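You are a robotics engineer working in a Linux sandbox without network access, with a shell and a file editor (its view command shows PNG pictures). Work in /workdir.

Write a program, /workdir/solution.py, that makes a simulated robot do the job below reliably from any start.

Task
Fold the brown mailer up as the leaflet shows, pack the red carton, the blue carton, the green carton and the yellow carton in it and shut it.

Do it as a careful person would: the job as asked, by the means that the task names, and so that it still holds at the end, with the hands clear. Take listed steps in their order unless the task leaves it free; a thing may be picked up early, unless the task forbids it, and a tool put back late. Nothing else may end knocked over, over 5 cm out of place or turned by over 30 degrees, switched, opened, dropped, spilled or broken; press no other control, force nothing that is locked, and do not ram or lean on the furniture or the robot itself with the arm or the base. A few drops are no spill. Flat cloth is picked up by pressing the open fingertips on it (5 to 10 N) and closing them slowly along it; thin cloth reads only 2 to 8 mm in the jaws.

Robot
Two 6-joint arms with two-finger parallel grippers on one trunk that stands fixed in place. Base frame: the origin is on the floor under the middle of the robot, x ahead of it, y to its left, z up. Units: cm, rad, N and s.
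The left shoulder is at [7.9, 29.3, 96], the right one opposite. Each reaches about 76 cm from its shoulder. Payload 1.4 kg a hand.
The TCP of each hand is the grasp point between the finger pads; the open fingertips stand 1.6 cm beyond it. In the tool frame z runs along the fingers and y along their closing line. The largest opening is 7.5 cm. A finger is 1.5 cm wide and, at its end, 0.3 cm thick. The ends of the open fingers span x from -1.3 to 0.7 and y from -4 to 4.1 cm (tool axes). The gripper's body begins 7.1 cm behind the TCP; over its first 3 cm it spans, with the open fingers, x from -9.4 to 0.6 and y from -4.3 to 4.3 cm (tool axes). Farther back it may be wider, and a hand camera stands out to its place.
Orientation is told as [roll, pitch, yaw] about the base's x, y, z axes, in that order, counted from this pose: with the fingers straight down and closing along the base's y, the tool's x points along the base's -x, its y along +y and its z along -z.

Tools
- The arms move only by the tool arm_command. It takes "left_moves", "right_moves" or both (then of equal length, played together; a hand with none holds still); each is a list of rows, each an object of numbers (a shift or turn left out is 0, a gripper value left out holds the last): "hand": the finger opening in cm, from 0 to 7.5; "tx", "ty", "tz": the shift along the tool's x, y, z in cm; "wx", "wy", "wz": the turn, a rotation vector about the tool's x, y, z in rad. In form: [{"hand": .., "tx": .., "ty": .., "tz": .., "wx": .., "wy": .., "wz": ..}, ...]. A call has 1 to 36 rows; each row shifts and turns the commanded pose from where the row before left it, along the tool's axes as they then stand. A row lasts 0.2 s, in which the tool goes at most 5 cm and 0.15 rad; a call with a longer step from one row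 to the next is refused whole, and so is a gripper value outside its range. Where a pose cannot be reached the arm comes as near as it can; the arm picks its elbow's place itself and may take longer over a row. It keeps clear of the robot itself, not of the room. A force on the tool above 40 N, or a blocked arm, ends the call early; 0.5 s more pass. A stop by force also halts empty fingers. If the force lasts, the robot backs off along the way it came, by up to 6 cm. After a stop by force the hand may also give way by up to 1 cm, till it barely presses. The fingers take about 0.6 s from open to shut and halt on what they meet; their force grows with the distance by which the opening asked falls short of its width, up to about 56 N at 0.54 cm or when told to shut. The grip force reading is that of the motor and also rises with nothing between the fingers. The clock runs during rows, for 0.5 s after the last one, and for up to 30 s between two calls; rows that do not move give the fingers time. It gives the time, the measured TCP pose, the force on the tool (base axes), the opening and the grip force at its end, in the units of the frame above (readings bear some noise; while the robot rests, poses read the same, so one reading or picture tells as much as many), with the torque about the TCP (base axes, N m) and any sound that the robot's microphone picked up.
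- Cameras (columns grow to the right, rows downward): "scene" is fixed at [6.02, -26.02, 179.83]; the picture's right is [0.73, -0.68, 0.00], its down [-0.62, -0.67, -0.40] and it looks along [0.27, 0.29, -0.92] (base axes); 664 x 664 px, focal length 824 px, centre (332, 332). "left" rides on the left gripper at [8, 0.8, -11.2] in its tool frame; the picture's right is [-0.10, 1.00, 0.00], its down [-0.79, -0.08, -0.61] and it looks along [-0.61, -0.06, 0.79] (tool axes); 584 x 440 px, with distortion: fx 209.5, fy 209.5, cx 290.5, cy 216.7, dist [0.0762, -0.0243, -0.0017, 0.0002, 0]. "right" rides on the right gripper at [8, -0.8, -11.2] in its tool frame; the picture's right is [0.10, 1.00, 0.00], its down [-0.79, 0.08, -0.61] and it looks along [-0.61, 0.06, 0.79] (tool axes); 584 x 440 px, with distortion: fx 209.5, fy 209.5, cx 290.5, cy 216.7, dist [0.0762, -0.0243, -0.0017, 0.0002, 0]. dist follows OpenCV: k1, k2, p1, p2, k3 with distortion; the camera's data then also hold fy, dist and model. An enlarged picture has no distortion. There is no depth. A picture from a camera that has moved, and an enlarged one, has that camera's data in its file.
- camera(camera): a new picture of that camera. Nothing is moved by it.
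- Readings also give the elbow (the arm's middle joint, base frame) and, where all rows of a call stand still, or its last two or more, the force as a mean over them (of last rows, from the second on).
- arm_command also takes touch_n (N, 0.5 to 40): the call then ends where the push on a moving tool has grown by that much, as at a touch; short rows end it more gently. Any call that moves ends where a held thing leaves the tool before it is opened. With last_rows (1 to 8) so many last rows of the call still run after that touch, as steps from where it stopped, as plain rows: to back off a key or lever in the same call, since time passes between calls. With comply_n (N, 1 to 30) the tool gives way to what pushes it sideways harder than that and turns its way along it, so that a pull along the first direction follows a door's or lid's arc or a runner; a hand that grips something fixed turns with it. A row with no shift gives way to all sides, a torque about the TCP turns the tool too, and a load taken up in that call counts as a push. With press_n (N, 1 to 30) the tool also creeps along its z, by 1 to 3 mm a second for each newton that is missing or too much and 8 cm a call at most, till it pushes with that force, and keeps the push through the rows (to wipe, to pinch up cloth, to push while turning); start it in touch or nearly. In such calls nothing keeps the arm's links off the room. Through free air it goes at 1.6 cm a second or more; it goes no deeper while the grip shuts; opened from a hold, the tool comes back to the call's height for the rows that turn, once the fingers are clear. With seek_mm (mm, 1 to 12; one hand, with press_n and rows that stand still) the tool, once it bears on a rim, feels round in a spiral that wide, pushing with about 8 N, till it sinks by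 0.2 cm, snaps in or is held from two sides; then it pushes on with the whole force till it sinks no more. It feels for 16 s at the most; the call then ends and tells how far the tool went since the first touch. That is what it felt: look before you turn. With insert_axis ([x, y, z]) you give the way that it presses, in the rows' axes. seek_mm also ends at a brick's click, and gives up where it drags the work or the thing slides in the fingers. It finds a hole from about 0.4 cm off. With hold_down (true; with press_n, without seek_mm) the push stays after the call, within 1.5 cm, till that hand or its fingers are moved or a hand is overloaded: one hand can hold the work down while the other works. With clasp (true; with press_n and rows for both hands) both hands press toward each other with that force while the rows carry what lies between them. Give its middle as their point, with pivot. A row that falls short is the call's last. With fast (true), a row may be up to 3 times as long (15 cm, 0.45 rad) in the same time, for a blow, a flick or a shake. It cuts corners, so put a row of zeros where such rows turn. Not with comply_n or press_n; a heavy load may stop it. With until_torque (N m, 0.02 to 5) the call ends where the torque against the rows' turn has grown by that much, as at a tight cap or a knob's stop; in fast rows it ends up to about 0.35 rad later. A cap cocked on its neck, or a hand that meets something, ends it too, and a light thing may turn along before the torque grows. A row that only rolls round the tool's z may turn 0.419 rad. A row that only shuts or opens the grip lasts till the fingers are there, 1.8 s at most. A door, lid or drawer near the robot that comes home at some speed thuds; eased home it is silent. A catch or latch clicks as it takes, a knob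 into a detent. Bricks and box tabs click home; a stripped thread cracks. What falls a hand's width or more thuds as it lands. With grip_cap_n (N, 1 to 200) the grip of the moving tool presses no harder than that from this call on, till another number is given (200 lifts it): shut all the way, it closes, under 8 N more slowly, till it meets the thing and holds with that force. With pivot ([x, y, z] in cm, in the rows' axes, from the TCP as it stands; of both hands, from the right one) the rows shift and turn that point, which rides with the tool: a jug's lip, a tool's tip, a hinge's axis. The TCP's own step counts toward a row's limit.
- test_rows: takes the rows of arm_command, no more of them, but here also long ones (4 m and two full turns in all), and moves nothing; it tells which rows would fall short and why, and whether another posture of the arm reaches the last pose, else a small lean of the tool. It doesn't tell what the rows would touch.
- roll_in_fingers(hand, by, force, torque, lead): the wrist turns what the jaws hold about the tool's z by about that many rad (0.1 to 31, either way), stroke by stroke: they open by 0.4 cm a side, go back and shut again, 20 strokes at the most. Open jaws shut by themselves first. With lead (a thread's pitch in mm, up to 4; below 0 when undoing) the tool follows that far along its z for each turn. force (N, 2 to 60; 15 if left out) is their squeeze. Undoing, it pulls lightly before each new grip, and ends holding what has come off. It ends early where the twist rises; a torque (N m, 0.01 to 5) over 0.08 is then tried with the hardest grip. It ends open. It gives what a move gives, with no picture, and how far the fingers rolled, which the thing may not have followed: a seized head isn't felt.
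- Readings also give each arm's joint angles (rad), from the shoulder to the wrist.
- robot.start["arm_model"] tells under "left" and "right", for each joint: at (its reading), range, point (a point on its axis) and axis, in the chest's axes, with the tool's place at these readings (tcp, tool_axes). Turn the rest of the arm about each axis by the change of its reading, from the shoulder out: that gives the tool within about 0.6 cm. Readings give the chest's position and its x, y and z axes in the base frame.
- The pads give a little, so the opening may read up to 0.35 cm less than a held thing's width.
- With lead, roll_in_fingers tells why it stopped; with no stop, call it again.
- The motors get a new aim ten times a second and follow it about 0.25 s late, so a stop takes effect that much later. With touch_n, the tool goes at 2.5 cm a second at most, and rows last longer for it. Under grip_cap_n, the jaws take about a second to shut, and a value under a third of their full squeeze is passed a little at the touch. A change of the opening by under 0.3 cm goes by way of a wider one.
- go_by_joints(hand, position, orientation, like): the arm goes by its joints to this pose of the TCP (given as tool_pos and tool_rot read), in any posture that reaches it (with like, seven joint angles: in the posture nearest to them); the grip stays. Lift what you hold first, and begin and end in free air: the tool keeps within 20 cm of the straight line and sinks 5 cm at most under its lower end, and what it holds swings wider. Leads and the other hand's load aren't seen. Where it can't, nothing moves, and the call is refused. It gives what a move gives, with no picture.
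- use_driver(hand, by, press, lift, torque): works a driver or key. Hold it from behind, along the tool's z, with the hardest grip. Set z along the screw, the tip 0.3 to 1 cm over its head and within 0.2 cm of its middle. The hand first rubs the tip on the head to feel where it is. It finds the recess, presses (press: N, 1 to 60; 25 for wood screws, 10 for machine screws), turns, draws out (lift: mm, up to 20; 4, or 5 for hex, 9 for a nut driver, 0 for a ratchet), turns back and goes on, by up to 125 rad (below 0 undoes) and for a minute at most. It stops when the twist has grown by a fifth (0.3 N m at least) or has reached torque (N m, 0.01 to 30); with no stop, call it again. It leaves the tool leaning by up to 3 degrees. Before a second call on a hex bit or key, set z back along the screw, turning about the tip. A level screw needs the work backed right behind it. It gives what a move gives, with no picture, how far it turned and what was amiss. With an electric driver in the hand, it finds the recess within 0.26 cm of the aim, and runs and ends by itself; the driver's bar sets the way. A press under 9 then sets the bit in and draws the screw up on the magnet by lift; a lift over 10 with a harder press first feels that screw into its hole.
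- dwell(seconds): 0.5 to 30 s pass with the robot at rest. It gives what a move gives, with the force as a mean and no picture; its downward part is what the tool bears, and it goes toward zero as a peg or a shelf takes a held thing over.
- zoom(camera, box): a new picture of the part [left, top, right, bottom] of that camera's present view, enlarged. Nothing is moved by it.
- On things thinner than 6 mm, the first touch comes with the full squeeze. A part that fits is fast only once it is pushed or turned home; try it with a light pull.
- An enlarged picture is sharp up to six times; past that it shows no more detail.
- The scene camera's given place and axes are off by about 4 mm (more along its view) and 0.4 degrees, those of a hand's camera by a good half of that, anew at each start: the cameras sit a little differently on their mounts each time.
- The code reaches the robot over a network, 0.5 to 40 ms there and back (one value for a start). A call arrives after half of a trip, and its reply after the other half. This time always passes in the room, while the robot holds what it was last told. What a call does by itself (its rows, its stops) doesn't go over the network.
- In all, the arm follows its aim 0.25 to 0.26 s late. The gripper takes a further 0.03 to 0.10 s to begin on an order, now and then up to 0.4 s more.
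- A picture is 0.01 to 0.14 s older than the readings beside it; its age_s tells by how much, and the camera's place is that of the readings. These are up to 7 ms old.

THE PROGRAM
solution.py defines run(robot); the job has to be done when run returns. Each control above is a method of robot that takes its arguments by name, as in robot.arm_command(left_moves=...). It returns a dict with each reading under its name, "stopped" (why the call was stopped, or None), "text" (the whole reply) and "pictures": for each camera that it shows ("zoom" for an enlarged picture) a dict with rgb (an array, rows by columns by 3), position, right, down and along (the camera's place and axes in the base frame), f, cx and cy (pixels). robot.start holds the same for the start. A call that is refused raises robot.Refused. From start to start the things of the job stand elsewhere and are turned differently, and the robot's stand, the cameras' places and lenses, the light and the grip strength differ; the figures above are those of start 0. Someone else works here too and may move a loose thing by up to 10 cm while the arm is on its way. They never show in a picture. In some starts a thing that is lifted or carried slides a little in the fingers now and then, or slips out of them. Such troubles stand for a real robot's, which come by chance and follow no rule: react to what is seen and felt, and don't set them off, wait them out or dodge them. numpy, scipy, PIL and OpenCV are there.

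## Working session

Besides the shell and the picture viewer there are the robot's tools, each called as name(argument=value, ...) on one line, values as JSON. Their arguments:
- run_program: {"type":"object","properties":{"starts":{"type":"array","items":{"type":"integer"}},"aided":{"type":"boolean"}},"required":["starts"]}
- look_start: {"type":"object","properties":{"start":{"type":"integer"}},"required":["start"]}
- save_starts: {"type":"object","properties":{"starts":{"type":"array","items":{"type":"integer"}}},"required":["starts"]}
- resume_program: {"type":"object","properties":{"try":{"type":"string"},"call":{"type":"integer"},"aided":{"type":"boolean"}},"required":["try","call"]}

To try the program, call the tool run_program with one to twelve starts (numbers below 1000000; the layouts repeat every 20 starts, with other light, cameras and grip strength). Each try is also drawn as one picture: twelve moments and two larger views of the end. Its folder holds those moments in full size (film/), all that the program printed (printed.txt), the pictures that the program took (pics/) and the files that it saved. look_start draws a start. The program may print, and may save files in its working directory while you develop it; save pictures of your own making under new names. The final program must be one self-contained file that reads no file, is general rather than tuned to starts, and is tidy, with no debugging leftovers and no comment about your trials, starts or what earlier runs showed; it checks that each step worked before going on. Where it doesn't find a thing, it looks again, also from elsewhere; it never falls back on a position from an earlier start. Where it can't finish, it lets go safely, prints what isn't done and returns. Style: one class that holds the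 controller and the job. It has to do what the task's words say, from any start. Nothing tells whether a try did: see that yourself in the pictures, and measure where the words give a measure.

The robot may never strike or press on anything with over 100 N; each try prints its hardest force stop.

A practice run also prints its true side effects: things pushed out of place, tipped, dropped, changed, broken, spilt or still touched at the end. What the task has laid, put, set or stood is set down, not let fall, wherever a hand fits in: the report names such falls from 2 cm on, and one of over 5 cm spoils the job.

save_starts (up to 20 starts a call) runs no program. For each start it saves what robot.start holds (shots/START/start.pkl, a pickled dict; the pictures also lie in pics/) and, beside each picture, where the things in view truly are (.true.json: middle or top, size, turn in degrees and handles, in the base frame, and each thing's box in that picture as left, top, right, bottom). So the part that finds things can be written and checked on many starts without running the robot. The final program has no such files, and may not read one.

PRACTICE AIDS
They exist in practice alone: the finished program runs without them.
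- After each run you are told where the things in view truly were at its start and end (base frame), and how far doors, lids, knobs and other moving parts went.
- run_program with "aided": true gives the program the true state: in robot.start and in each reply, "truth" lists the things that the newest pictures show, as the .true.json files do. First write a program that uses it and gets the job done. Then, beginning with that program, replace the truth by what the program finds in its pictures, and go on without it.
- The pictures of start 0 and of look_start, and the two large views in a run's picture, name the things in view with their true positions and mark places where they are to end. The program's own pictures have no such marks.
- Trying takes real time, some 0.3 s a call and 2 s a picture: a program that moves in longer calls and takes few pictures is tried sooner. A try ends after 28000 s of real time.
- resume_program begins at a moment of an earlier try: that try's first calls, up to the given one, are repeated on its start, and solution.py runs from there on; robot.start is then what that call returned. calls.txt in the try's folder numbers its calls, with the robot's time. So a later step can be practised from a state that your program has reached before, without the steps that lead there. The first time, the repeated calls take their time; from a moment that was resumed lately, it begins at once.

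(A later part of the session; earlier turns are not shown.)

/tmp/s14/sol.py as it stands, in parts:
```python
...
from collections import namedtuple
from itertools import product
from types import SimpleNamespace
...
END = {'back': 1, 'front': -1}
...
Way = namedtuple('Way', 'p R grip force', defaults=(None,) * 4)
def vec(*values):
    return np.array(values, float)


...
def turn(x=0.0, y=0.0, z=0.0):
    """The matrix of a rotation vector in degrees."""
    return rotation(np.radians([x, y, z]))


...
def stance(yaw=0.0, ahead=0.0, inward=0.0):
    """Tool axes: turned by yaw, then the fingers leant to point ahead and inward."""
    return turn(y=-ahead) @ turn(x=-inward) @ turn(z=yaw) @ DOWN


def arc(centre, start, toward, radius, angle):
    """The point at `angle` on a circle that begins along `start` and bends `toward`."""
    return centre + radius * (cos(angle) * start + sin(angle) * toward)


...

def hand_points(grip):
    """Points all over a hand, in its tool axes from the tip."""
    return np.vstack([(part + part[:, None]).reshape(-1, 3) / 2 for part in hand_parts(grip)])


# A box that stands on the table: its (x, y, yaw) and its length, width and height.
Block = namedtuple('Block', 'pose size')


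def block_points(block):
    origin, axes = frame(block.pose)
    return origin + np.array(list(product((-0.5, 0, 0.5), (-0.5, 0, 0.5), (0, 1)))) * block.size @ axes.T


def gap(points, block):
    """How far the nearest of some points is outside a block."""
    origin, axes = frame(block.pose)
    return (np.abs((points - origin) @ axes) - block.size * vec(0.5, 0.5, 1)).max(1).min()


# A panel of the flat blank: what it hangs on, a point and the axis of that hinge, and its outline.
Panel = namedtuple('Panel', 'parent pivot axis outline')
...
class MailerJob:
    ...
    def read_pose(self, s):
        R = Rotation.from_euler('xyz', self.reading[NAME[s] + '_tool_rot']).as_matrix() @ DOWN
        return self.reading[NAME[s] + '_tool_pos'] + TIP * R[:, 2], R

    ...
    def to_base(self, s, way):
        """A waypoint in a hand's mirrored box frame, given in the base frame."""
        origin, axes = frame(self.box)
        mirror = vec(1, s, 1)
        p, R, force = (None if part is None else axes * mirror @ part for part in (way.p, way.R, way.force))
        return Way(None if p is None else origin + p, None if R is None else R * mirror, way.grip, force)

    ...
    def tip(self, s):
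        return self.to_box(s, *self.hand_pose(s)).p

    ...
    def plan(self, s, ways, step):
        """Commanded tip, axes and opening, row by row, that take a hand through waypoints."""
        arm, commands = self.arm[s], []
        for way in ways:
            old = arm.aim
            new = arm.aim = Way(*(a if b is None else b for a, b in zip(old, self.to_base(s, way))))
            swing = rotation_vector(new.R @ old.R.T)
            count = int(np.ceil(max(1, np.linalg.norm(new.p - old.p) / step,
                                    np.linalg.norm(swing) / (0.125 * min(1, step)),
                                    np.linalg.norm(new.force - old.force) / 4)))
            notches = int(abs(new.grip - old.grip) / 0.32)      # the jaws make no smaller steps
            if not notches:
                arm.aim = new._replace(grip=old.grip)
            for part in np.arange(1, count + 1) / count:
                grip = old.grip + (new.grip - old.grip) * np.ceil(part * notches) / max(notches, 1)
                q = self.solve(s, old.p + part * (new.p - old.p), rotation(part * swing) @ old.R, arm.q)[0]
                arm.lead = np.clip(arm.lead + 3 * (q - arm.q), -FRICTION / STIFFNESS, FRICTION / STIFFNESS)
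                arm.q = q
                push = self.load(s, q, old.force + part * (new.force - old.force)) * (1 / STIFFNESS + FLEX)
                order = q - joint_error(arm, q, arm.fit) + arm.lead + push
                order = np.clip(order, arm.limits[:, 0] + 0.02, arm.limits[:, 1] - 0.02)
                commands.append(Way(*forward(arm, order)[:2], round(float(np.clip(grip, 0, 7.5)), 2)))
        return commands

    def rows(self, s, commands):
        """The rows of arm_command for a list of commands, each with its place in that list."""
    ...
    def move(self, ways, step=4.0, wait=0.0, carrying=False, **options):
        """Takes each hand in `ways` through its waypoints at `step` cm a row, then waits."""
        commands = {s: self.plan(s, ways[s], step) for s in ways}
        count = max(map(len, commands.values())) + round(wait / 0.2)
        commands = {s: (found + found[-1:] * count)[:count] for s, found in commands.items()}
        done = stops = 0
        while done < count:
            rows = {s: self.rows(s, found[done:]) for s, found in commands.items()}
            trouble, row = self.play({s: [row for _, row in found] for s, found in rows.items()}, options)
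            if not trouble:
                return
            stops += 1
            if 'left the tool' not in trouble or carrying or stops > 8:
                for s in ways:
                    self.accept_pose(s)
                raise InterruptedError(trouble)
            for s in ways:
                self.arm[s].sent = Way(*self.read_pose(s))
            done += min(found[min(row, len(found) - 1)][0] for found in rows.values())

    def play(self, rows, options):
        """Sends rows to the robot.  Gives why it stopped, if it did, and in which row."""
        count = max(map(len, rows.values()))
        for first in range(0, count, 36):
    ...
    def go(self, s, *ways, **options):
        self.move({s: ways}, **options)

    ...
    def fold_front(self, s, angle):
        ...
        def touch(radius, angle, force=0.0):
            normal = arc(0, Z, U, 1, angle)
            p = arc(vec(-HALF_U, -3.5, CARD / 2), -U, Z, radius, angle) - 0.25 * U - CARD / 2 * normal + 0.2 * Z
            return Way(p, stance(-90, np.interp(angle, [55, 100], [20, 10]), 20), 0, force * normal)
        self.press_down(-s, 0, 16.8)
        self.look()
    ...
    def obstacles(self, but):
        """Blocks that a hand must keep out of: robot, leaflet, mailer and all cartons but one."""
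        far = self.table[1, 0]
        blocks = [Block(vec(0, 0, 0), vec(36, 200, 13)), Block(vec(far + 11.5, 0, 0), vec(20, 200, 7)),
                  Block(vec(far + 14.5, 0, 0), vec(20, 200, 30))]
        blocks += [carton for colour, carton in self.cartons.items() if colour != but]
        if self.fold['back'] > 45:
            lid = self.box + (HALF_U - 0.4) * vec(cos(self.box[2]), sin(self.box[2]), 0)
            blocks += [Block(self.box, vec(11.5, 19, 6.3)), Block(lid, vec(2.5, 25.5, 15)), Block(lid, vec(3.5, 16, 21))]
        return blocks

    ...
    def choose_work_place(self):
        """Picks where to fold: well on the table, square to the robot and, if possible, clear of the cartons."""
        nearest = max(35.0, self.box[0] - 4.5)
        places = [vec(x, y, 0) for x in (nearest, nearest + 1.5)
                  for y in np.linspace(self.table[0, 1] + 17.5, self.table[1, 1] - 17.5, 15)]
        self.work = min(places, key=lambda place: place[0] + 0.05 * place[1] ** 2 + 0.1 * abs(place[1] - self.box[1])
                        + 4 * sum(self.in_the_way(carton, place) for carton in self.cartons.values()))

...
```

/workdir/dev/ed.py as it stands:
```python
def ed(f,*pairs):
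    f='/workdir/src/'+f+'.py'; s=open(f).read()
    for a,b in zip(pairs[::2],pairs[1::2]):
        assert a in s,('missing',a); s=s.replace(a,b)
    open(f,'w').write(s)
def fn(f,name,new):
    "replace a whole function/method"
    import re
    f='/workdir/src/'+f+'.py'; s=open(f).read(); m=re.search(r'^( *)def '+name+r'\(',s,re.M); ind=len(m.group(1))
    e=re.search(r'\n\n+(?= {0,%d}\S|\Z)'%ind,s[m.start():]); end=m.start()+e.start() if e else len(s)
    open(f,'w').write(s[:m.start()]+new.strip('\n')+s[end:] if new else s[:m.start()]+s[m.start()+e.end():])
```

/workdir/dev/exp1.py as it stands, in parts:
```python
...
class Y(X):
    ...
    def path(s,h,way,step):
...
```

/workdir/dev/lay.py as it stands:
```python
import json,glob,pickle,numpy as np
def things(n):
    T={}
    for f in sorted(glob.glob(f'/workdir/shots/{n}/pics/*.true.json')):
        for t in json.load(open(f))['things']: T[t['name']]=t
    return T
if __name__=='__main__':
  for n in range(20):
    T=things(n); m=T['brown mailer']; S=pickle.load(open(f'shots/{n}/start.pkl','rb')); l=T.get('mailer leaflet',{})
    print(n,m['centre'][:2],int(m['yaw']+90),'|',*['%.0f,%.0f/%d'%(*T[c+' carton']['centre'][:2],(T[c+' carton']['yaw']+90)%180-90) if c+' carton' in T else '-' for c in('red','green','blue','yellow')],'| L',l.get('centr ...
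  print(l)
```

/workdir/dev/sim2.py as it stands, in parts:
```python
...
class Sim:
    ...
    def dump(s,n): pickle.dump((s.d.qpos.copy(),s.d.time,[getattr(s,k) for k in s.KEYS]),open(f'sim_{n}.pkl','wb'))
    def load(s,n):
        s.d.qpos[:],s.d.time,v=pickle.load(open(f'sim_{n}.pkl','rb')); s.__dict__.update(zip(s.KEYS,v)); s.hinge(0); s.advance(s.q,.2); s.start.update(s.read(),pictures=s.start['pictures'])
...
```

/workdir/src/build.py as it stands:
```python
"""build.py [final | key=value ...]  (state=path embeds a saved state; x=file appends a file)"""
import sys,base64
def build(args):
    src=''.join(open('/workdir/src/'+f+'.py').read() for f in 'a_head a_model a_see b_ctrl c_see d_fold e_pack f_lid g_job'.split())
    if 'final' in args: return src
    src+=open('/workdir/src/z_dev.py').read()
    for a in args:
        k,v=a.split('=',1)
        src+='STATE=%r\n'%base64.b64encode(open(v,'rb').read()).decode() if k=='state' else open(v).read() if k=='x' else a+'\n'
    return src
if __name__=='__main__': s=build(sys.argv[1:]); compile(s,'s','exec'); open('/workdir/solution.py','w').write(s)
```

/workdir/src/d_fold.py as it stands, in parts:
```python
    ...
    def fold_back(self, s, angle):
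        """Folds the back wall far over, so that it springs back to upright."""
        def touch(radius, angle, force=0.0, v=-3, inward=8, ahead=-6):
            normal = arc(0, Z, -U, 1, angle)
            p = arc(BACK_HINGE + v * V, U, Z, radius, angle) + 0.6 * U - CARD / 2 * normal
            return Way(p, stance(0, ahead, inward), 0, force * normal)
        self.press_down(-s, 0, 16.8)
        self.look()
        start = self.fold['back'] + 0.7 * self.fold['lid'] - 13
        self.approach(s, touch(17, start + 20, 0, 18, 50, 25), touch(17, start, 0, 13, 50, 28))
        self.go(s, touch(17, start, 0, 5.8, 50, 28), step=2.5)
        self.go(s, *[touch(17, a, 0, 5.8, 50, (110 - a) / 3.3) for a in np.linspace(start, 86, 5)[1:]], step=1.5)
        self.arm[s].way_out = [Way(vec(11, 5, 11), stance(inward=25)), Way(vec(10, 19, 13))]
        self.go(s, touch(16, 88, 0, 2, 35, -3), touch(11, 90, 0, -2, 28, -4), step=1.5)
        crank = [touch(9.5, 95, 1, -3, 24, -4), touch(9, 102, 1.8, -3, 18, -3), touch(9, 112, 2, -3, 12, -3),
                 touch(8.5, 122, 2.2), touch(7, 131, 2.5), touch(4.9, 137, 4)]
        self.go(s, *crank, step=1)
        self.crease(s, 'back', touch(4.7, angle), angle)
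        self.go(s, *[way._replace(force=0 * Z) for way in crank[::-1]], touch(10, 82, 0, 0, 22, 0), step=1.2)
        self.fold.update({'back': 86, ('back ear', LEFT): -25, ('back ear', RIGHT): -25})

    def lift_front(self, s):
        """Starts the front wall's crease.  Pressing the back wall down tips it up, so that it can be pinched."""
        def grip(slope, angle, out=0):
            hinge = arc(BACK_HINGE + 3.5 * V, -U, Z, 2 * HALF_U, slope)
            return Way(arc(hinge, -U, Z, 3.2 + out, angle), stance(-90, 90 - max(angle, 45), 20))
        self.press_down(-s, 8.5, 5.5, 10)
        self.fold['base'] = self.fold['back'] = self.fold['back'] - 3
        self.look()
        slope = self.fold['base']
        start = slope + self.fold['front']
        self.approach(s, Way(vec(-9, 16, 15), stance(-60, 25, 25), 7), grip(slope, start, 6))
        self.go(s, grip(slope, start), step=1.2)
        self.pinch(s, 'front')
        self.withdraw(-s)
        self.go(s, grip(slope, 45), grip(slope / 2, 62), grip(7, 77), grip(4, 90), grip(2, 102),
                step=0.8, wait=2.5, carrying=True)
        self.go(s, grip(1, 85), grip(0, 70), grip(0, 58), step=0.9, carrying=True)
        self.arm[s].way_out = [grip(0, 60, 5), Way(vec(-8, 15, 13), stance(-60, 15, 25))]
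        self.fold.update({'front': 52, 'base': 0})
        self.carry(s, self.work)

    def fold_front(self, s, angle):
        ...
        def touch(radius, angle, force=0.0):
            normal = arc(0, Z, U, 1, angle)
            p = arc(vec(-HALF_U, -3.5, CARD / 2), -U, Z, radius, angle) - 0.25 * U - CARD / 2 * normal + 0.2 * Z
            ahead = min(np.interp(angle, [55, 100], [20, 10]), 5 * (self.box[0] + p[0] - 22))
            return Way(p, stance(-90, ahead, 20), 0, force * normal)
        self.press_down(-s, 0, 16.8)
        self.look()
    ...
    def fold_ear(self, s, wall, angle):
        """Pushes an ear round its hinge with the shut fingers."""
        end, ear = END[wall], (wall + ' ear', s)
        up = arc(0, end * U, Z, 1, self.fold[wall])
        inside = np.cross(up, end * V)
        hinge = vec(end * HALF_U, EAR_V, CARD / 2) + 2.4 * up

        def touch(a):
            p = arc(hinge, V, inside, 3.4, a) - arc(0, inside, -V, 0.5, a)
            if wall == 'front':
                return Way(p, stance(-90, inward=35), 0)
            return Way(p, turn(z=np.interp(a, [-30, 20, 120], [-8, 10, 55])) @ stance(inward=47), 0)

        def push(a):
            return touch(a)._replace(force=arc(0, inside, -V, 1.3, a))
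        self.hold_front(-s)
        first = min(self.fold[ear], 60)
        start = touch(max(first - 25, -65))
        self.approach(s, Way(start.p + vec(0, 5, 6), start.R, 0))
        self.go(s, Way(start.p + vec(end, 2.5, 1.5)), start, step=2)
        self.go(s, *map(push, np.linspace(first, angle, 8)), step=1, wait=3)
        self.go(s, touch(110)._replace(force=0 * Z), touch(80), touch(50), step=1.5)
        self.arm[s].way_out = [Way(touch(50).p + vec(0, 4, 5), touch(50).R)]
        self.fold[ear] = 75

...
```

resume_program(try="049_start14", call=76, aided=true)

```text
start 14: the program ran to its end; ended at 88 s after 70 calls; force stops 0; side effects: none; picture: runs/051_start14/film.png
truly, at the start (base frame, cm): brown mailer middle [33.5, 0.3, 74.1], turned -83.0 degrees; red carton middle [50.5, 20.3, 75.0], turned -134.0 degrees; brown mailer inside top [33.9, 0.3, 74.3], turned -83.0 degrees; blue carton middle [49.8, -21.6, 75.0], turned 89.0 degrees; green carton middle [58.0, 20.4, 75.0], turned 83.0 degrees; yellow carton middle [55.6, -16.1, 75.0], turned -110.0 degrees; brown mailer right inner wall middle [35.6, -17.3, 74.1], turned to -0.0 degrees (shut 90.0, open 0.0); brown mailer left inner wall middle [31.3, 17.8, 74.1], turned to -0.0 degrees (shut 90.0, open 0.0); brown mailer right wall top middle [35.3, -14.3, 74.1], turned to -0.0 degrees (shut 90.0, open 0.0); brown mailer right front ear middle [27.1, -11.3, 74.1], turned to -0.0 degrees (shut 90.0, open 0.0); brown mailer left wall top middle [31.7, 14.8, 74.1], turned to -0.0 degrees (shut 90.0, open 0.0); brown mailer right outer wall middle [34.9, -11.3, 74.1], turned to -0.0 degrees (shut 90.0, open 0.0)
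truly, at the end (base frame, cm): brown mailer middle [33.5, 0.3, 74.1], turned -83.0 degrees; red carton middle [50.5, 20.3, 75.0], turned -134.0 degrees; brown mailer inside top [33.9, 0.3, 74.3], turned -83.0 degrees; blue carton middle [49.8, -21.6, 75.0], turned 89.0 degrees; green carton middle [58.0, 20.4, 75.0], turned 83.0 degrees; yellow carton middle [55.6, -16.1, 75.0], turned -110.0 degrees; brown mailer left inner wall middle [31.3, 17.8, 74.1], turned to -0.0 degrees (shut 90.0, open 0.0); brown mailer right inner wall middle [35.6, -17.3, 74.1], turned to -0.0 degrees (shut 90.0, open 0.0); brown mailer left wall top middle [31.7, 14.8, 74.1], turned to -0.0 degrees (shut 90.0, open 0.0); brown mailer right wall top middle [35.3, -14.3, 74.1], turned to -0.0 degrees (shut 90.0, open 0.0); brown mailer left outer wall middle [32.1, 11.8, 74.1], turned to -0.0 degrees (shut 90.0, open 0.0); brown mailer right outer wall middle [34.9, -11.3, 74.1], turned to -0.0 degrees (shut 90.0, open 0.0); brown mailer left front ear middle [24.5, 10.0, 74.1], turned to -0.0 degrees (shut 90.0, open 0.0); brown mailer left back ear middle [39.9, 11.9, 74.1], turned to 0.0 degrees (shut 90.0, open 0.0); brown mailer right back ear middle [42.5, -9.4, 74.1], turned to 0.0 degrees (shut 90.0, open 0.0); brown mailer right front ear middle [27.1, -11.3, 74.1], turned to -0.0 degrees (shut 90.0, open 0.0)
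truly, parts that move: brown mailer right inner wall turns from 90 (shut) to 0 (open) degrees: -0 at the start, -0 to -0 on the way, -0 at the end; brown mailer left inner wall turns from 90 (shut) to 0 (open) degrees: -0 at the start, -0 to -0 on the way, -0 at the end; brown mailer right wall top turns from 90 (shut) to 0 (open) degrees: -0 at the start, -0 to -0 on the way, -0 at the end; brown mailer right front ear turns from 90 (shut) to 0 (open) degrees: -0 at the start, -0 to -0 on the way, -0 at the end; brown mailer left wall top turns from 90 (shut) to 0 (open) degrees: -0 at the start, -0 to -0 on the way, -0 at the end; brown mailer right outer wall turns from 90 (shut) to 0 (open) degrees: -0 at the start, -0 to -0 on the way, -0 at the end; brown mailer left outer wall turns from 90 (shut) to 0 (open) degrees: -0 at the start, -0 to -0 on the way, -0 at the end; brown mailer left front ear turns from 90 (shut) to 0 (open) degrees: -0 at the start, -0 to -0 on the way, -0 at the end
```

```bash
cd /workdir; cat runs/051_start14/log.txt | cut -c1-700
```

```text
left hand would fall short: row 9, 10, 11, 12, 13, 14, 15, 16, 17, 18, 19, 20 (row 9: the arm would meet the robot's body; short by 1.1 cm and 0.0 rad; no clear posture reaches the last pose from here)
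left -90 45 20 10 ["-8:26 robot's body", "-3:26 robot's body", "3:26 robot's body", "8:26 robot's body", "15:26 robot's body"]
left -90 32 20 10 ["-8:24 robot's body", "-3:24 robot's body", "3:24 robot's body", "8:24 robot's body", "15:24 robot's body"]
left -90 32 35 10 ["-8:24 robot's body", "-3:24 robot's body", "3:24 robot's body", "8:24 robot's body", "15:24 robot's body"]
left -90 20 20 3 ["-8:25 robot's body", "-3:25 robot's body", "3:25 robot's body", "8:25 robot's body", "15:25 robot's body"]
left -90 0 42 4 ["-8:22 robot's body", "-3:22 robot's body", "3:22 robot's body", "8:22 robot's body", "15:22 robot's body"]
left -90 0 35 2 ["-8:22 robot's body", "-3:22 robot's body", "3:22 robot's body", "8:22 robot's body", "15:22 robot's body"]
left -60 25 25 15 ['-8:ok', '-3:ok', '3:ok', '8:ok', "15:20 robot's body"]
right -90 45 20 10 ["-8:26 robot's body", "-3:26 robot's body", "3:26 robot's body", "8:26 robot's body", "15:26 robot's body"]
right -90 32 20 10 ["-8:24 robot's body", "-3:24 robot's body", "3:24 robot's body", "8:24 robot's body", "15:24 robot's body"]
right -90 32 35 10 ["-8:24 robot's body", "-3:24 robot's body", "3:24 robot's body", "8:24 robot's body", "15:24 robot's body"]
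right -90 20 20 3 ["-8:25 robot's body", "-3:25 robot's body", "3:25 robot's body", "8:25 robot's body", "15:25 robot's body"]
right -90 0 42 4 ["-8:22 robot's body", "-3:22 robot's body", "3:22 robot's body", "8:22 robot's body", "15:22 robot's body"]
right -90 0 35 2 ["-8:22 robot's body", "-3:22 robot's body", "3:22 robot's body", "8:22 robot's body", "15:22 robot's body"]
right -60 25 25 15 ['-8:ok', '-3:ok', '3:ok', '8:ok', "15:20 robot's body"]
END box 33.5,0.3,7.0/0
```

```bash
cd /workdir; python3 - <<'E'
import sys; sys.path.insert(0,'dev')
from ed import *
ed('d_fold',"""            ahead = min(np.interp(angle, [55, 100], [20, 10]), 5 * (self.box[0] + p[0] - 22))
            return Way(p, stance(-90, ahead, 20), 0, force * normal)
""","""            return Way(p, stance(-90, np.interp(angle, [55, 100], [20, 10]), 20), 0, force * normal)
""","""            return Way(arc(hinge, -U, Z, 3.2 + out, angle), stance(-90, 90 - max(angle, 45), 20))
""","""            R = stance(-90, 90 - max(angle, 52), 20)
            return Way(arc(hinge, -U, Z, 3.2, angle) - out * R[:, 2], R)
""","grip(slope, start, 6))","grip(slope, start, 4.5))","Way(vec(-9, 16, 15), stance(-60, 25, 25), 7)","Way(vec(-8, 15, 15), stance(-60, 20, 25), 7)","grip(slope, 45), grip(slope / 2, 62)","grip(slope, 52), grip(slope / 2, 65)")
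ed('a_model',"""def hand_points(grip):""","""@cache
def hand_points(grip):""","""def block_points(block):""","""BEAM = Block(vec(0, 0, 0), vec(37.5, 200, 14))   # the robot's own, with the distance that it keeps from it


def block_points(block):""","Block = namedtuple('Block', 'pose size')\n\n\n","Block = namedtuple('Block', 'pose size')\n","""# A panel of the flat blank""","""def off_beam(way):
    \"\"\"A waypoint in the base frame, leant back as far as it takes to keep the hand off the robot's beam.\"\"\"
    for back in range(0, 50, 2):
        R = turn(y=back) @ way.R
        if gap(way.p + hand_points(0) @ R.T, BEAM) > 0:
            break
    return way._replace(R=R)


# A panel of the flat blank""")
ed('a_head',"from itertools","from functools import cache\nfrom itertools")
ed('e_pack',"Block(vec(0, 0, 0), vec(36, 200, 13))","BEAM","max(35.0,","max(36.0,")
ed('b_ctrl',"new = arm.aim = Way(*(a if b is None else b for a, b in zip(old, self.to_base(s, way))))","new = arm.aim = off_beam(Way(*(a if b is None else b for a, b in zip(old, self.to_base(s, way)))))",
"""            if 'left the tool' not in trouble or carrying or stops > 8:
""","""            done += min(found[min(row, len(found) - 1)][0] for found in rows.values())
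            if 'out of reach' in trouble and done + 1 < count:
                done += 1
            elif 'left the tool' not in trouble or carrying or stops > 8:
""","""                self.arm[s].sent = Way(*self.read_pose(s))
            done += min(found[min(row, len(found) - 1)][0] for found in rows.values())
""","""                self.arm[s].sent = Way(*self.read_pose(s))
""")
E
python3 - <<'E'
import pickle
d=pickle.load(open('runs/049_start14/state_1.pkl','rb')); d['work'][0]=36; pickle.dump(d,open('runs/049_start14/state_1.pkl','wb'))
d=pickle.load(open('/tmp/s14/state_1.pkl','rb')); d['work'][0]=36; pickle.dump(d,open('/tmp/s14/state_1.pkl','wb'))
E
cd dev; time python3 sim2.py 14 1 8; grep "^--\|!!\|MARK\|FAILED\|\[\|END\|Error" /tmp/s14/log.txt | cut -c1-150
```

```text
-- lifting the back wall
  look box 33.4,0.4,6.9/0 [B=0] [Lbe=21]
  look box 36.9,-1.9,9.7/0 [B=30] [Lbe=35]
-- lifting the front wall
  look box 35.8,0.5,-0.0/0 [F=49]
== MARK 2 call 45 t 80.3 box 35.8,0.5,-0.0/0 F=49 B=32 Lbe=34
-- folding the back
  !!  HIT l_cam:p_T_0 l_rail:p_T_0
  look box 34.7,0.2,0.6/0 [B=81]
  !!  HIT l_cam:p_T_0
  look box 33.4,0.1,2.4/0 [B=91]
-- folding the front
  look box 35.2,0.1,-1.7/0 [F=84]
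  look box 35.7,0.2,-3.0/0 [F=84]
  look box 36.1,0.2,-4.2/0 [F=85]
== MARK 3 call 116 t 204.3 box 36.1,0.2,-4.2/0 F=85 B=91 Lbe=4 Rt=-2 Ri=2
-- folding the left back ear
  !!  HIT p_T_0:r_rail l_rail:p_Lw_0
  !!  HIT l_rail:p_Lw_0 p_T_0:r_rail
  look box 35.6,0.0,-0.7/0 [Lbe=6]
  !!  HIT p_T_0:r_rail l_rail:p_Lw_0
  !!  HIT l_rail:p_Lw_0 p_T_0:r_rail
  look box 34.9,-0.1,-0.6/0 [Lbe=7]
  !!  HIT p_T_0:r_rail l_rail:p_Lw_0
  !!  HIT l_rail:p_Lw_0
  look box 34.3,-0.3,-1.0/0 [Lbe=41]
  !!  HIT l_rail:p_Lfe_0
  look box 34.1,-0.0,-0.1/0 [Lbe=98]
-- folding the left front ear
  look box 34.4,-0.1,-0.1/0 [Lfe=12]
  look box 34.9,-0.6,-1.8/0 [Lfe=44]
  look box 34.8,-0.6,-1.6/0 [Lfe=67]
-- folding the right back ear
  look box 36.2,0.4,-0.4/0 [Rbe=84]
-- folding the right front ear
  look box 36.3,0.5,0.2/0 [Rfe=89]
== MARK 4 call 200 t 368.6 box 36.3,0.5,0.2/0 F=90 B=87 Lfe=36 Lbe=96 Lw=34 Rfe=89 Rbe=84
-- locking the right wall
  !!  heard: click
  look box 35.9,0.6,0.5/0 [Ro=90] [Rt=79] [Ri=101]
-- locking the left wall
  !!  HIT l_rail:p_Lw_0
  !!  HIT l_rail:p_Lw_0
  !!  HIT l_rail:p_Lw_0
  !!  HIT l_rail:p_Lw_0
  !!  HIT l_rail:p_Lw_0
  !!  HIT l_rail:p_Lw_0
  look box 36.3,0.3,-1.1/0 [Lo=0] [Lt=26] [Li=-0]
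  !!  HIT l_rail:p_Lw_0
  !!  HIT l_rail:p_Lw_0
  !!  HIT l_rail:p_Lw_0
  !!  HIT l_rail:p_Lw_0
  !!  HIT l_rail:p_Lw_0
  look box 37.4,0.3,-0.6/0 [Lo=0] [Lt=26] [Li=0]
  !!  HIT l_rail:p_Lw_0
  !!  HIT l_rail:p_Lw_0
  !!  HIT l_rail:p_Lw_0
  !!  HIT l_rail:p_Lw_0
  !!  HIT l_rail:p_Lw_0
  look box 36.1,0.5,0.3/0 [Lo=0] [Lt=27] [Li=0]
  !!  HIT l_rail:p_Lw_0
  !!  HIT l_rail:p_Lw_0
  !!  HIT l_rail:p_Lw_0
  !!  HIT l_rail:p_Lw_0
  !!  HIT l_rail:p_Lw_0
  !!  HIT l_rail:p_Lw_0
  look box 36.1,0.3,0.1/0 [Lo=0] [Lt=28] [Li=-0]
  !!  HIT l_rail:p_Lw_0
  !!  HIT l_rail:p_Lw_0
  !!  HIT l_rail:p_Lw_0
  !!  HIT l_rail:p_Lw_0
  !!  HIT l_rail:p_Lw_0
  !!  HIT l_rail:p_Lw_0
  look box 36.1,0.3,0.1/0 [Lo=0] [Lt=29] [Li=-0]
  !!  HIT l_rail:p_Lw_0
  !!  HIT l_rail:p_Lw_0
  !!  HIT l_rail:p_Lw_0
  !!  HIT l_rail:p_Lw_0
  !!  HIT l_rail:p_Lw_0
  !!  HIT l_rail:p_Lw_0
  look box 36.1,0.3,0.0/0 [Lo=0] [Lt=29] [Li=-0]
FAILED RuntimeError: locking the left wall did not work
END box 36.1,0.3,0.0/0 F=90 B=79 Lfe=37 Lbe=94 Lt=29 Lw=53 Rfe=90 Rbe=90 Ro=90 Rt=79 Ri=101
real	3m28.775s
user	3m27.986s
sys	0m0.099s
```

```bash
cd /workdir; grep -A22 "MARK 3" /tmp/s14/log.txt | cut -c1-150; grep "crease" /tmp/s14/log.txt | cut -c1-110 | sed -n '1,8p;17,30p'
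```

```text
== MARK 3 call 116 t 204.3 box 36.1,0.2,-4.2/0 F=85 B=91 Lbe=4 Rt=-2 Ri=2
-- folding the left back ear
117 206 withdraw r @0.8,16.5,0.3 e-0.3,0.4,-0.2 F-1,1,-1 w-0.09  box 36.1,0.2,-4.2/0
118 207 withdraw r @0.0,16.8,3.8 e0.1,0.2,-0.0 F6,-3,-2 w-0.09  box 36.1,0.2,-4.2/0
119 209 withdraw r @-0.0,24.0,14.0 e-0.0,0.0,-0.0 F-7,-3,-1 w7.50  box 36.1,0.2,-4.2/0
  look box 36.1,0.2,-4.2/0
121 212 approach r @-5.5,2.5,7.6 e-0.0,0.0,-0.0 F-4,5,2 w4.00  box 36.1,0.2,-4.2/0
122 213 hold_front r @-5.5,2.5,3.6 e-0.0,0.0,-0.0 F1,1,4 w4.00  box 36.1,0.2,-4.2/0
123 214 pinch r @-5.5,2.5,3.6 e0.0,0.0,-0.0 F1,1,4 w0.24  box 36.2,0.2,-4.1/0 F=89 Ri=0
124 215 carry r @-5.5,2.5,3.6 e0.0,0.0,-0.0 F-6,2,2 w0.24  box 36.0,0.4,0.0/0
125 216 hold_front r @-5.5,2.5,3.6 e0.2,-0.3,0.3 F-5,2,17 w0.24  box 36.0,0.4,0.1/0
  look box 36.0,0.4,0.1/0
127 217 approach l @6.8,16.5,8.6 e-0.0,0.0,-0.0 F-8,-0,1 w-0.09  box 36.0,0.4,0.1/0
128 219 fold_ear l @6.8,11.5,2.6 e-0.0,-0.0,0.0 F8,1,-2 w-0.09  box 36.0,0.4,0.1/0
  !!  HIT p_T_0:r_rail l_rail:p_Lw_0
129 226 fold_ear l @2.5,6.3,2.5 e4.0,4.5,0.1 F1,20,10 w-0.10  box 36.1,-0.6,-3.3/0 F=92 B=100 Lbe=16 Lw=32
  !!  HIT l_rail:p_Lw_0 p_T_0:r_rail
130 227 fold_ear l @2.8,11.1,2.5 e1.4,0.2,0.3 F-3,-1,3 w-0.10  box 35.7,-0.1,-0.7/1 Lfe=-1 Lw=14
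131 229 withdraw l @2.8,15.1,7.5 e0.0,0.0,0.0 F-1,-2,-4 w-0.09  box 35.7,-0.0,-0.8/0 B=94 Lbe=6
132 230 withdraw l @0.0,24.0,14.0 e0.0,-0.0,0.0 F-7,-3,-1 w7.50  box 35.6,0.0,-0.7/0
  look box 35.6,0.0,-0.7/0 [Lbe=6]
134 231 approach l @6.5,16.6,8.7 e0.0,-0.0,-0.0 F-8,-1,1 w-0.09  box 35.6,0.1,-0.6/0
135 233 fold_ear l @6.5,11.6,2.7 e-0.0,-0.1,0.0 F7,1,-1 w-0.09  box 35.5,0.1,-0.4/0
54 99 crease l @1.8,-3.0,2.6 e-0.9,0.2,0.7 F10,-4,11 w-0.10  box 35.2,0.4,0.6/0 B=141 Lbe=-3 Rbe=-6
55 101 crease l @1.8,-3.0,2.6 e-1.0,0.0,0.7 F5,-1,13 w-0.10  box 35.1,0.3,0.5/0
56 102 crease l @1.8,-3.0,2.6 e-1.2,-0.2,0.7 F3,-1,14 w-0.10  box 34.9,0.2,0.5/0 F=51
57 104 crease l @1.8,-3.0,2.6 e-1.2,-0.6,0.7 F3,-2,13 w-0.10  box 34.8,0.1,0.5/0 F=53
68 124 crease l @1.4,-3.0,1.9 e-1.4,0.1,0.9 F6,-3,12 w-0.10  box 34.3,0.1,1.2/0 F=53 B=151 Lid=5 Lbe=-17 Rbe=-
69 125 crease l @1.4,-3.0,1.9 e-2.1,-0.1,0.9 F1,-1,14 w-0.10  box 33.9,0.1,1.9/0 Lbe=-21
70 127 crease l @1.4,-3.0,1.9 e-2.5,-0.1,0.9 F-0,-1,14 w-0.10  box 33.6,0.0,2.2/0 B=153 Lid=7
71 129 crease l @1.4,-3.0,1.9 e-2.5,-0.1,0.9 F-0,-2,14 w-0.10  box 33.5,0.0,2.3/0
98 174 crease l @-1.2,-3.5,2.4 e0.5,0.1,-0.1 F0,1,-3 w-0.09  box 35.8,0.1,-3.1/0
99 175 crease l @-1.2,-3.5,2.4 e0.5,0.1,-0.1 F0,0,-2 w-0.09  box 35.8,0.1,-3.1/0
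109 192 crease l @-1.0,-3.5,1.9 e0.5,0.1,-0.1 F0,-1,2 w-0.09  box 36.2,0.2,-4.3/0 F=90 B=93 Rfe=-1
110 194 crease l @-1.0,-3.5,1.9 e0.4,0.1,-0.1 F1,-1,-2 w-0.09  box 36.2,0.2,-4.3/0 F=87
111 196 crease l @-1.0,-3.5,1.9 e0.5,0.1,-0.1 F-0,0,-3 w-0.09  box 36.2,0.2,-4.3/0
112 197 crease l @-1.0,-3.5,1.9 e0.5,0.1,-0.1 F0,0,-2 w-0.09  box 36.2,0.2,-4.2/0
```

```bash
cd /workdir; grep -A16 "folding the front" /tmp/s14/log.txt | cut -c1-130
```

```text
-- folding the front
  look box 33.4,0.1,2.4/0
78 141 approach l @-9.4,-1.5,8.6 e0.0,-0.2,0.0 F-1,7,1 w-0.09  box 33.4,0.1,2.4/0
79 143 fold_front l @-9.4,-3.5,2.6 e0.0,0.0,0.0 F-4,5,2 w-0.09  box 33.4,0.1,2.5/0
80 145 fold_front l @-2.3,-3.5,3.6 e0.2,0.0,0.1 F-7,5,4 w-0.10  box 34.1,0.2,0.3/0 F=129 B=87
  look box 34.1,0.2,0.3/0
82 147 crease l @-1.4,-3.5,2.9 e0.2,-0.3,0.3 F-6,4,11 w-0.10  box 34.6,0.2,-0.8/0 F=141 Lfe=-7 Rfe=-6
83 149 crease l @-1.4,-3.5,2.9 e0.7,-0.5,0.4 F-5,3,13 w-0.09  box 35.0,0.2,-1.5/0
84 150 crease l @-1.4,-3.5,2.9 e0.8,-0.7,0.5 F-5,3,12 w-0.09  box 35.1,0.1,-1.5/0
85 152 crease l @-1.4,-3.5,2.9 e0.9,-0.7,0.5 F-5,3,12 w-0.09  box 35.2,0.1,-1.6/0
86 154 crease l @-1.4,-3.5,2.9 e0.9,-0.7,0.5 F-4,2,12 w-0.09  box 35.3,0.1,-1.7/0 Lfe=-9
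87 156 fold_front l @-7.5,-3.5,4.5 e-0.0,-0.0,0.0 F4,-6,-1 w-0.09  box 35.3,0.1,-1.7/0 F=85 B=93 Lfe=0 Rfe=-0
88 157 withdraw l @-9.4,-1.5,8.6 e0.0,-0.0,0.0 F4,-6,-1 w-0.09  box 35.3,0.1,-1.7/0 B=90
89 161 withdraw l @0.0,24.0,14.0 e0.0,0.0,-0.0 F-7,-3,-1 w7.50  box 35.2,0.1,-1.7/0
  look box 35.2,0.1,-1.7/0 [F=84]
  look box 35.2,0.1,-1.7/0
92 164 approach l @-7.6,-1.5,10.4 e0.1,-0.2,0.1 F-3,6,0 w-0.09  box 35.2,0.1,-1.7/0
```

```bash
cd /workdir; grep -A7 "^92 164" /tmp/s14/log.txt | cut -c1-130; grep -h "crease\|fold_back" runs/049_start14/log.txt | cut -c1-130 | head -20
```

```text
92 164 approach l @-7.6,-1.5,10.4 e0.1,-0.2,0.1 F-3,6,0 w-0.09  box 35.2,0.1,-1.7/0
93 166 fold_front l @-7.6,-3.5,4.4 e0.0,0.0,0.0 F-2,6,2 w-0.09  box 35.2,0.1,-1.7/0
94 168 fold_front l @-2.3,-3.5,3.6 e0.3,-0.1,0.1 F-7,4,4 w-0.10  box 35.4,0.1,-2.2/0 F=133 B=87 Lfe=-3 Rfe=-3
  look box 35.4,0.1,-2.2/0
96 170 crease l @-1.2,-3.5,2.4 e0.6,0.1,-0.1 F0,-1,2 w-0.09  box 35.8,0.1,-3.1/0 F=89 B=92 Lfe=0 Rfe=0
97 172 crease l @-1.2,-3.5,2.4 e0.4,0.1,-0.1 F1,-1,-2 w-0.09  box 35.8,0.1,-3.1/0 F=86
98 174 crease l @-1.2,-3.5,2.4 e0.5,0.1,-0.1 F0,1,-3 w-0.09  box 35.8,0.1,-3.1/0
99 175 crease l @-1.2,-3.5,2.4 e0.5,0.1,-0.1 F0,0,-2 w-0.09  box 35.8,0.1,-3.1/0
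129 162 fold_back l @22.1,5.8,4.9 e-0.2,-0.0,0.2 F-5,1,2 w0.02  box 35.7,-0.5,8.0/0
130 166 fold_back l @7.1,5.8,17.1 e0.4,0.1,-0.2 F3,1,-1 w0.02  box 35.7,-0.5,8.0/3 Lid=8 Rfe=2 Ro=3
131 168 fold_back l @5.9,-2.0,11.2 e0.4,-0.1,0.1 F-4,4,-1 w0.02  box 35.7,-0.5,8.0/0 B=84 Lid=6 Ro=-0
132 172 fold_back l @2.3,-3.0,3.6 e-1.3,0.3,0.8 F-0,-0,10 w0.02  box 35.7,-0.5,8.0/0 B=139 Rbe=-4
133 173 crease l @1.8,-3.0,2.8 e-1.6,0.2,0.8 F1,1,14 w0.02  box 35.7,-0.5,8.0/0 B=146 Lid=17 Rbe=-18
134 176 crease l @1.8,-3.0,2.8 e-1.8,0.1,0.4 F1,0,18 w0.02  box 35.7,-0.5,8.0/0 B=151 Rbe=-34
135 178 crease l @1.8,-3.0,2.8 e-2.0,0.2,-0.1 F-0,-1,16 w0.02  box 35.7,-0.5,8.0/0 B=157 Lid=12 Rbe=-57
136 179 crease l @1.8,-3.0,2.8 e-2.0,0.3,-0.4 F-3,-0,11 w0.02  box 35.7,-0.5,8.0/0 B=161 Lid=10 Lbe=-73 Rbe=-73
137 181 crease l @1.8,-3.0,2.8 e-1.9,0.3,-0.4 F-1,-5,10 w0.02  box 35.7,-0.5,8.0/0
138 183 crease l @1.8,-3.0,2.8 e-1.9,0.3,-0.4 F-1,-3,6 w0.02  box 35.7,-0.5,8.0/0
139 187 fold_back l @7.3,-0.0,10.0 e-0.3,0.1,-0.3 F4,-3,-2 w0.02  box 35.7,-0.5,8.0/0 B=98 Lid=6 Rbe=-40
```

```bash
cd /workdir; python3 - <<'E'
import sys; sys.path.insert(0,'dev')
from ed import *
fn('d_fold','crease','''
    def crease(self, s, wall, touch, angle):
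        """Presses a wall down to an angle, as hard as it takes, and keeps it there while the crease sets.

        `touch` gives the fingertip's waypoint for a distance from the hinge and an angle.
        """
        end, force, held, reached = END[wall], 5, 0, 137
        for _ in range(13):
            goal = min(reached + 4, angle)
            way = touch(4.6, goal)
            self.go(s, way._replace(force=vec(-end * (0.8 + 0.15 * force), 0, -force)), step=1, wait=1)
            u, _, z = arc(0, end * U, Z, 4.6, goal) + self.tip(s) - way.p
            reached = np.degrees(np.arctan2(z, end * u))
            force = np.clip(force + np.clip(1.5 * (angle - reached), -4, 7), 0, 30)
            held += reached > angle - 2
            if held == 4:
                break
''')
ed('d_fold',"touch(4.7, angle), angle)","touch, angle)","+ 2.4 * up","+ 1.6 * up")
E
python3 src/build.py state=runs/049_start14/state_1.pkl FIRST=1 LAST=5; cd dev; (python3 sim2.py 14 2 8 >/dev/null 2>&1 &)
```

```text
(no output)
```

resume_program(try="049_start14", call=76, aided=true)

```text
start 14: the program ran to its end; ended at 460 s after 250 calls; force stops 5, the hardest at 40 N; side effects: mailer front is still touched; picture: runs/052_start14/film.png
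truly, at the start (base frame, cm): brown mailer middle [33.5, 0.3, 74.1], turned -83.0 degrees; red carton middle [50.5, 20.3, 75.0], turned -134.0 degrees; brown mailer inside top [33.9, 0.3, 74.3], turned -83.0 degrees; blue carton middle [49.8, -21.6, 75.0], turned 89.0 degrees; green carton middle [58.0, 20.4, 75.0], turned 83.0 degrees; yellow carton middle [55.6, -16.1, 75.0], turned -110.0 degrees; brown mailer right inner wall middle [35.6, -17.3, 74.1], turned to -0.0 degrees (shut 90.0, open 0.0); brown mailer left inner wall middle [31.3, 17.8, 74.1], turned to -0.0 degrees (shut 90.0, open 0.0); brown mailer right wall top middle [35.3, -14.3, 74.1], turned to -0.0 degrees (shut 90.0, open 0.0); brown mailer right front ear middle [27.1, -11.3, 74.1], turned to -0.0 degrees (shut 90.0, open 0.0); brown mailer left wall top middle [31.7, 14.8, 74.1], turned to -0.0 degrees (shut 90.0, open 0.0); brown mailer right outer wall middle [34.9, -11.3, 74.1], turned to -0.0 degrees (shut 90.0, open 0.0)
truly, at the end (base frame, cm): brown mailer middle [36.8, 1.4, 74.2], turned -86.0 degrees; red carton middle [50.5, 20.3, 75.0], turned -134.0 degrees; brown mailer inside top [37.2, 1.4, 74.3], turned -86.0 degrees; blue carton middle [50.1, -22.1, 75.0], turned 88.0 degrees; green carton middle [58.0, 20.4, 75.0], turned 83.0 degrees; yellow carton middle [55.6, -16.1, 75.0], turned -110.0 degrees; brown mailer front wall middle [31.7, 1.0, 76.9], turned to 89.8 degrees (shut 90.0, open 0.0); brown mailer left front ear middle [33.2, 9.8, 76.8], turned to 85.0 degrees (shut 90.0, open 0.0); brown mailer left outer wall middle [35.9, 12.9, 74.2], turned to 0.9 degrees (shut 90.0, open 0.0); brown mailer left back ear middle [39.6, 10.7, 77.1], turned to 74.2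 degrees (shut 90.0, open 0.0); brown mailer back wall middle [42.4, 1.8, 76.9], turned to 80.7 degrees (shut 90.0, open 0.0); brown mailer left wall top middle [35.7, 16.0, 74.2], turned to 0.8 degrees (shut 90.0, open 0.0); brown mailer right front ear middle [34.6, -7.5, 76.8], turned to 86.1 degrees (shut 90.0, open 0.0); brown mailer lid middle [43.2, 1.8, 84.6], turned to 5.3 degrees (shut 90.0, open 0.0); brown mailer left lid wing middle [42.4, 11.5, 84.6], turned to 0.3 degrees (shut 90.0, open 0.0); brown mailer left inner wall middle [35.5, 19.0, 74.4], turned to 0.9 degrees (shut 90.0, open 0.0)
truly, parts that move: brown mailer right inner wall turns from 90 (shut) to 0 (open) degrees: -0 at the start, -0 to 116.6 on the way, 67.9 at the end; brown mailer left inner wall turns from 90 (shut) to 0 (open) degrees: -0 at the start, -0 to 1.2 on the way, 0.9 at the end; brown mailer right wall top turns from 90 (shut) to 0 (open) degrees: -0 at the start, -0.9 to 66.5 on the way, 35.4 at the end; brown mailer right front ear turns from 90 (shut) to 0 (open) degrees: -0 at the start, -37.2 to 151.1 on the way, 86.1 at the end; brown mailer left wall top turns from 90 (shut) to 0 (open) degrees: -0 at the start, -0 to 1.2 on the way, 0.8 at the end; brown mailer right outer wall turns from 90 (shut) to 0 (open) degrees: -0 at the start, -0.1 to 90.5 on the way, 51.2 at the end; brown mailer left outer wall turns from 90 (shut) to 0 (open) degrees: -0 at the start, -0 to 2.7 on the way, 0.9 at the end; brown mailer left front ear turns from 90 (shut) to 0 (open) degrees: -0 at the start, -37.2 to 151.7 on the way, 85 at the end
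```

```bash
cd /workdir; cat > dev/b.sh <<'E'
# b.sh LOG : very brief view
grep "^--\|!!\|MARK\|FAILED\|\[\|END\|Error\|^[a-z]" $1 | sed 's/^  look //' | uniq | cut -c1-${2:-130}
E
sh dev/b.sh runs/052_start14/log.txt | head -24; sed -n '/locking the right/,$p' runs/052_start14/log.txt | grep "roll_wall\|!!\|\[" | head -24 | cut -c1-140
```

```text
-- lifting the back wall
box 33.5,0.3,7.0/0 [B=0] [Lbe=12]
box 36.9,-0.9,8.0/0 [B=30] [Lbe=31]
-- lifting the front wall
box 35.7,0.8,0.0/0 [F=51]
== MARK 2 call 124 t 164.2 box 35.7,0.8,0.0/0 F=51 B=19 Lbe=31
-- folding the back
box 35.7,0.8,0.0/0 [B=90]
-- folding the front
box 35.8,0.8,0.0/0 [F=89]
== MARK 3 call 160 t 224.6 box 35.8,0.8,0.0/0 F=89 B=90 Lid=7 Lfe=-17 Lbe=-9 Rfe=-17 Rbe=-19
-- folding the left back ear
box 35.9,0.5,0.0/0 [Lbe=75]
-- folding the left front ear
box 35.9,0.4,0.0/0 [Lfe=85]
-- folding the right back ear
box 35.7,0.5,0.0/0 [Rbe=73]
-- folding the right front ear
box 35.8,0.5,0.0/0 [Rfe=85]
== MARK 4 call 219 t 319.1 box 35.8,0.5,0.0/0 F=90 B=74 Lid=6 Lfe=85 Lbe=75 Rfe=85 Rbe=73
-- locking the right wall
  !! stopped in row 7 (right hand): the force on the tool passed its limit at 40 N (the readings are from after the
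locking the right wall: stopped in row 7 (right hand): the force on the tool passed its limit at 40 N (the readings are from after
box 35.4,1.2,1.0/0 [Ro=0] [Rt=1] [Ri=1]
  !! stopped in row 7 (right hand): the force on the tool passed its limit at 40 N (the readings are from after the
  look box 35.4,1.2,1.0/0 [Ro=0] [Rt=1] [Ri=1]
  !! stopped in row 7 (right hand): the force on the tool passed its limit at 40 N (the readings are from after the
  look box 35.8,0.8,1.0/0 [Ro=0] [Rt=1] [Ri=1]
  !! stopped in row 7 (right hand): the force on the tool passed its limit at 40 N (the readings are from after the
  look box 35.8,1.0,2.0/0 [Ro=0] [Rt=1] [Ri=1]
  !! stopped in row 7 (right hand): the force on the tool passed its limit at 40 N (the readings are from after the
  look box 36.3,1.0,2.0/0 [Ro=-0] [Rt=1] [Ri=1]
  !! stopped in row 7 (right hand): the force on the tool passed its limit at 40 N (the readings are from after the
  look box 36.7,0.9,3.0/0 [Ro=-0] [Rt=0] [Ri=1]
315 439 roll_wall r @-2.3,8.2,9.8 e-0.2,-0.3,0.2 F-3,1,1 w0.03  box 36.8,1.4,4.0/0 Rfe=90 Rbe=90 Ro=90 Rt=8 Ri=7
316 440 roll_wall r @-2.3,7.0,9.5 e-0.5,0.4,-0.3 F1,3,3 w0.03  box 36.8,1.4,4.0/0 Rt=15 Ri=12
317 446 roll_wall r @-2.3,7.9,2.2 e-0.2,-0.1,-0.0 F-0,1,2 w2.56  box 36.8,1.4,4.0/0 Rt=64 Ri=93
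318 448 roll_wall r @-2.3,8.5,2.3 e-0.2,-0.0,-0.2 F-3,3,-2 w0.84  box 36.8,1.4,4.0/0 Rt=66 Ri=113
319 450 roll_wall r @-2.3,8.5,2.3 e-0.1,0.0,-0.2 F1,-1,11 w0.86  box 36.8,1.4,4.0/0 Rt=63 Ri=117
320 451 roll_wall r @-2.3,8.5,2.3 e-0.2,0.1,-0.3 F0,0,17 w0.86  box 36.8,1.4,4.0/0
321 453 roll_wall r @-2.3,8.5,2.3 e-0.4,0.1,-0.5 F2,-1,18 w0.86  box 36.8,1.4,4.0/0 B=81
322 456 roll_wall r @-2.3,8.5,2.3 e-0.3,-0.0,-0.2 F3,-2,-2 w3.00  box 36.8,1.4,4.0/0 Rt=57 Ri=107
  look box 36.8,1.4,4.0/0 [Ro=51] [Rt=35] [Ri=68]
```

```bash
cd /workdir; sh dev/b.sh /tmp/s14/log.txt | tail -40
```

```text
-- folding the back
  !!  HIT l_cam:p_T_0 l_rail:p_T_0
box 34.9,0.4,0.6/0 [B=82]
box 34.4,0.4,0.7/0 [B=97]
-- folding the front
box 36.1,0.2,-3.2/0 [F=85]
== MARK 3 call 93 t 167.2 box 36.1,0.2,-3.2/0 F=85 B=97 Lbe=-53 Rbe=-49 Rt=-2 Ri=2
-- folding the left back ear
  !!  HIT p_T_0:r_rail l_rail:p_Lw_0
  !!  HIT l_rail:p_Lw_0 p_T_0:r_rail
  !!  HIT p_T_0:r_rail
box 35.9,0.4,0.9/0 [Lbe=-23]
  !!  HIT p_T_0:r_rail l_rail:p_Lw_0
  !!  HIT l_rail:p_Lw_0 p_T_0:r_rail
  !!  HIT p_T_0:r_rail
box 35.7,0.2,0.8/0 [Lbe=-23]
  !!  HIT p_T_0:r_rail l_rail:p_Lw_0
  !!  HIT p_T_0:r_rail
box 35.4,0.1,0.8/0 [Lbe=-23]
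  !!  HIT p_T_0:r_rail l_rail:p_Lw_0
  !!  HIT p_T_0:r_rail
box 35.2,0.0,0.9/0 [Lbe=-23]
FAILED RuntimeError: folding the left back ear did not work
END box 35.2,0.0,0.9/0 F=91 B=94 Lid=-12 Lbe=-23 Lw=32 Rbe=-52
```

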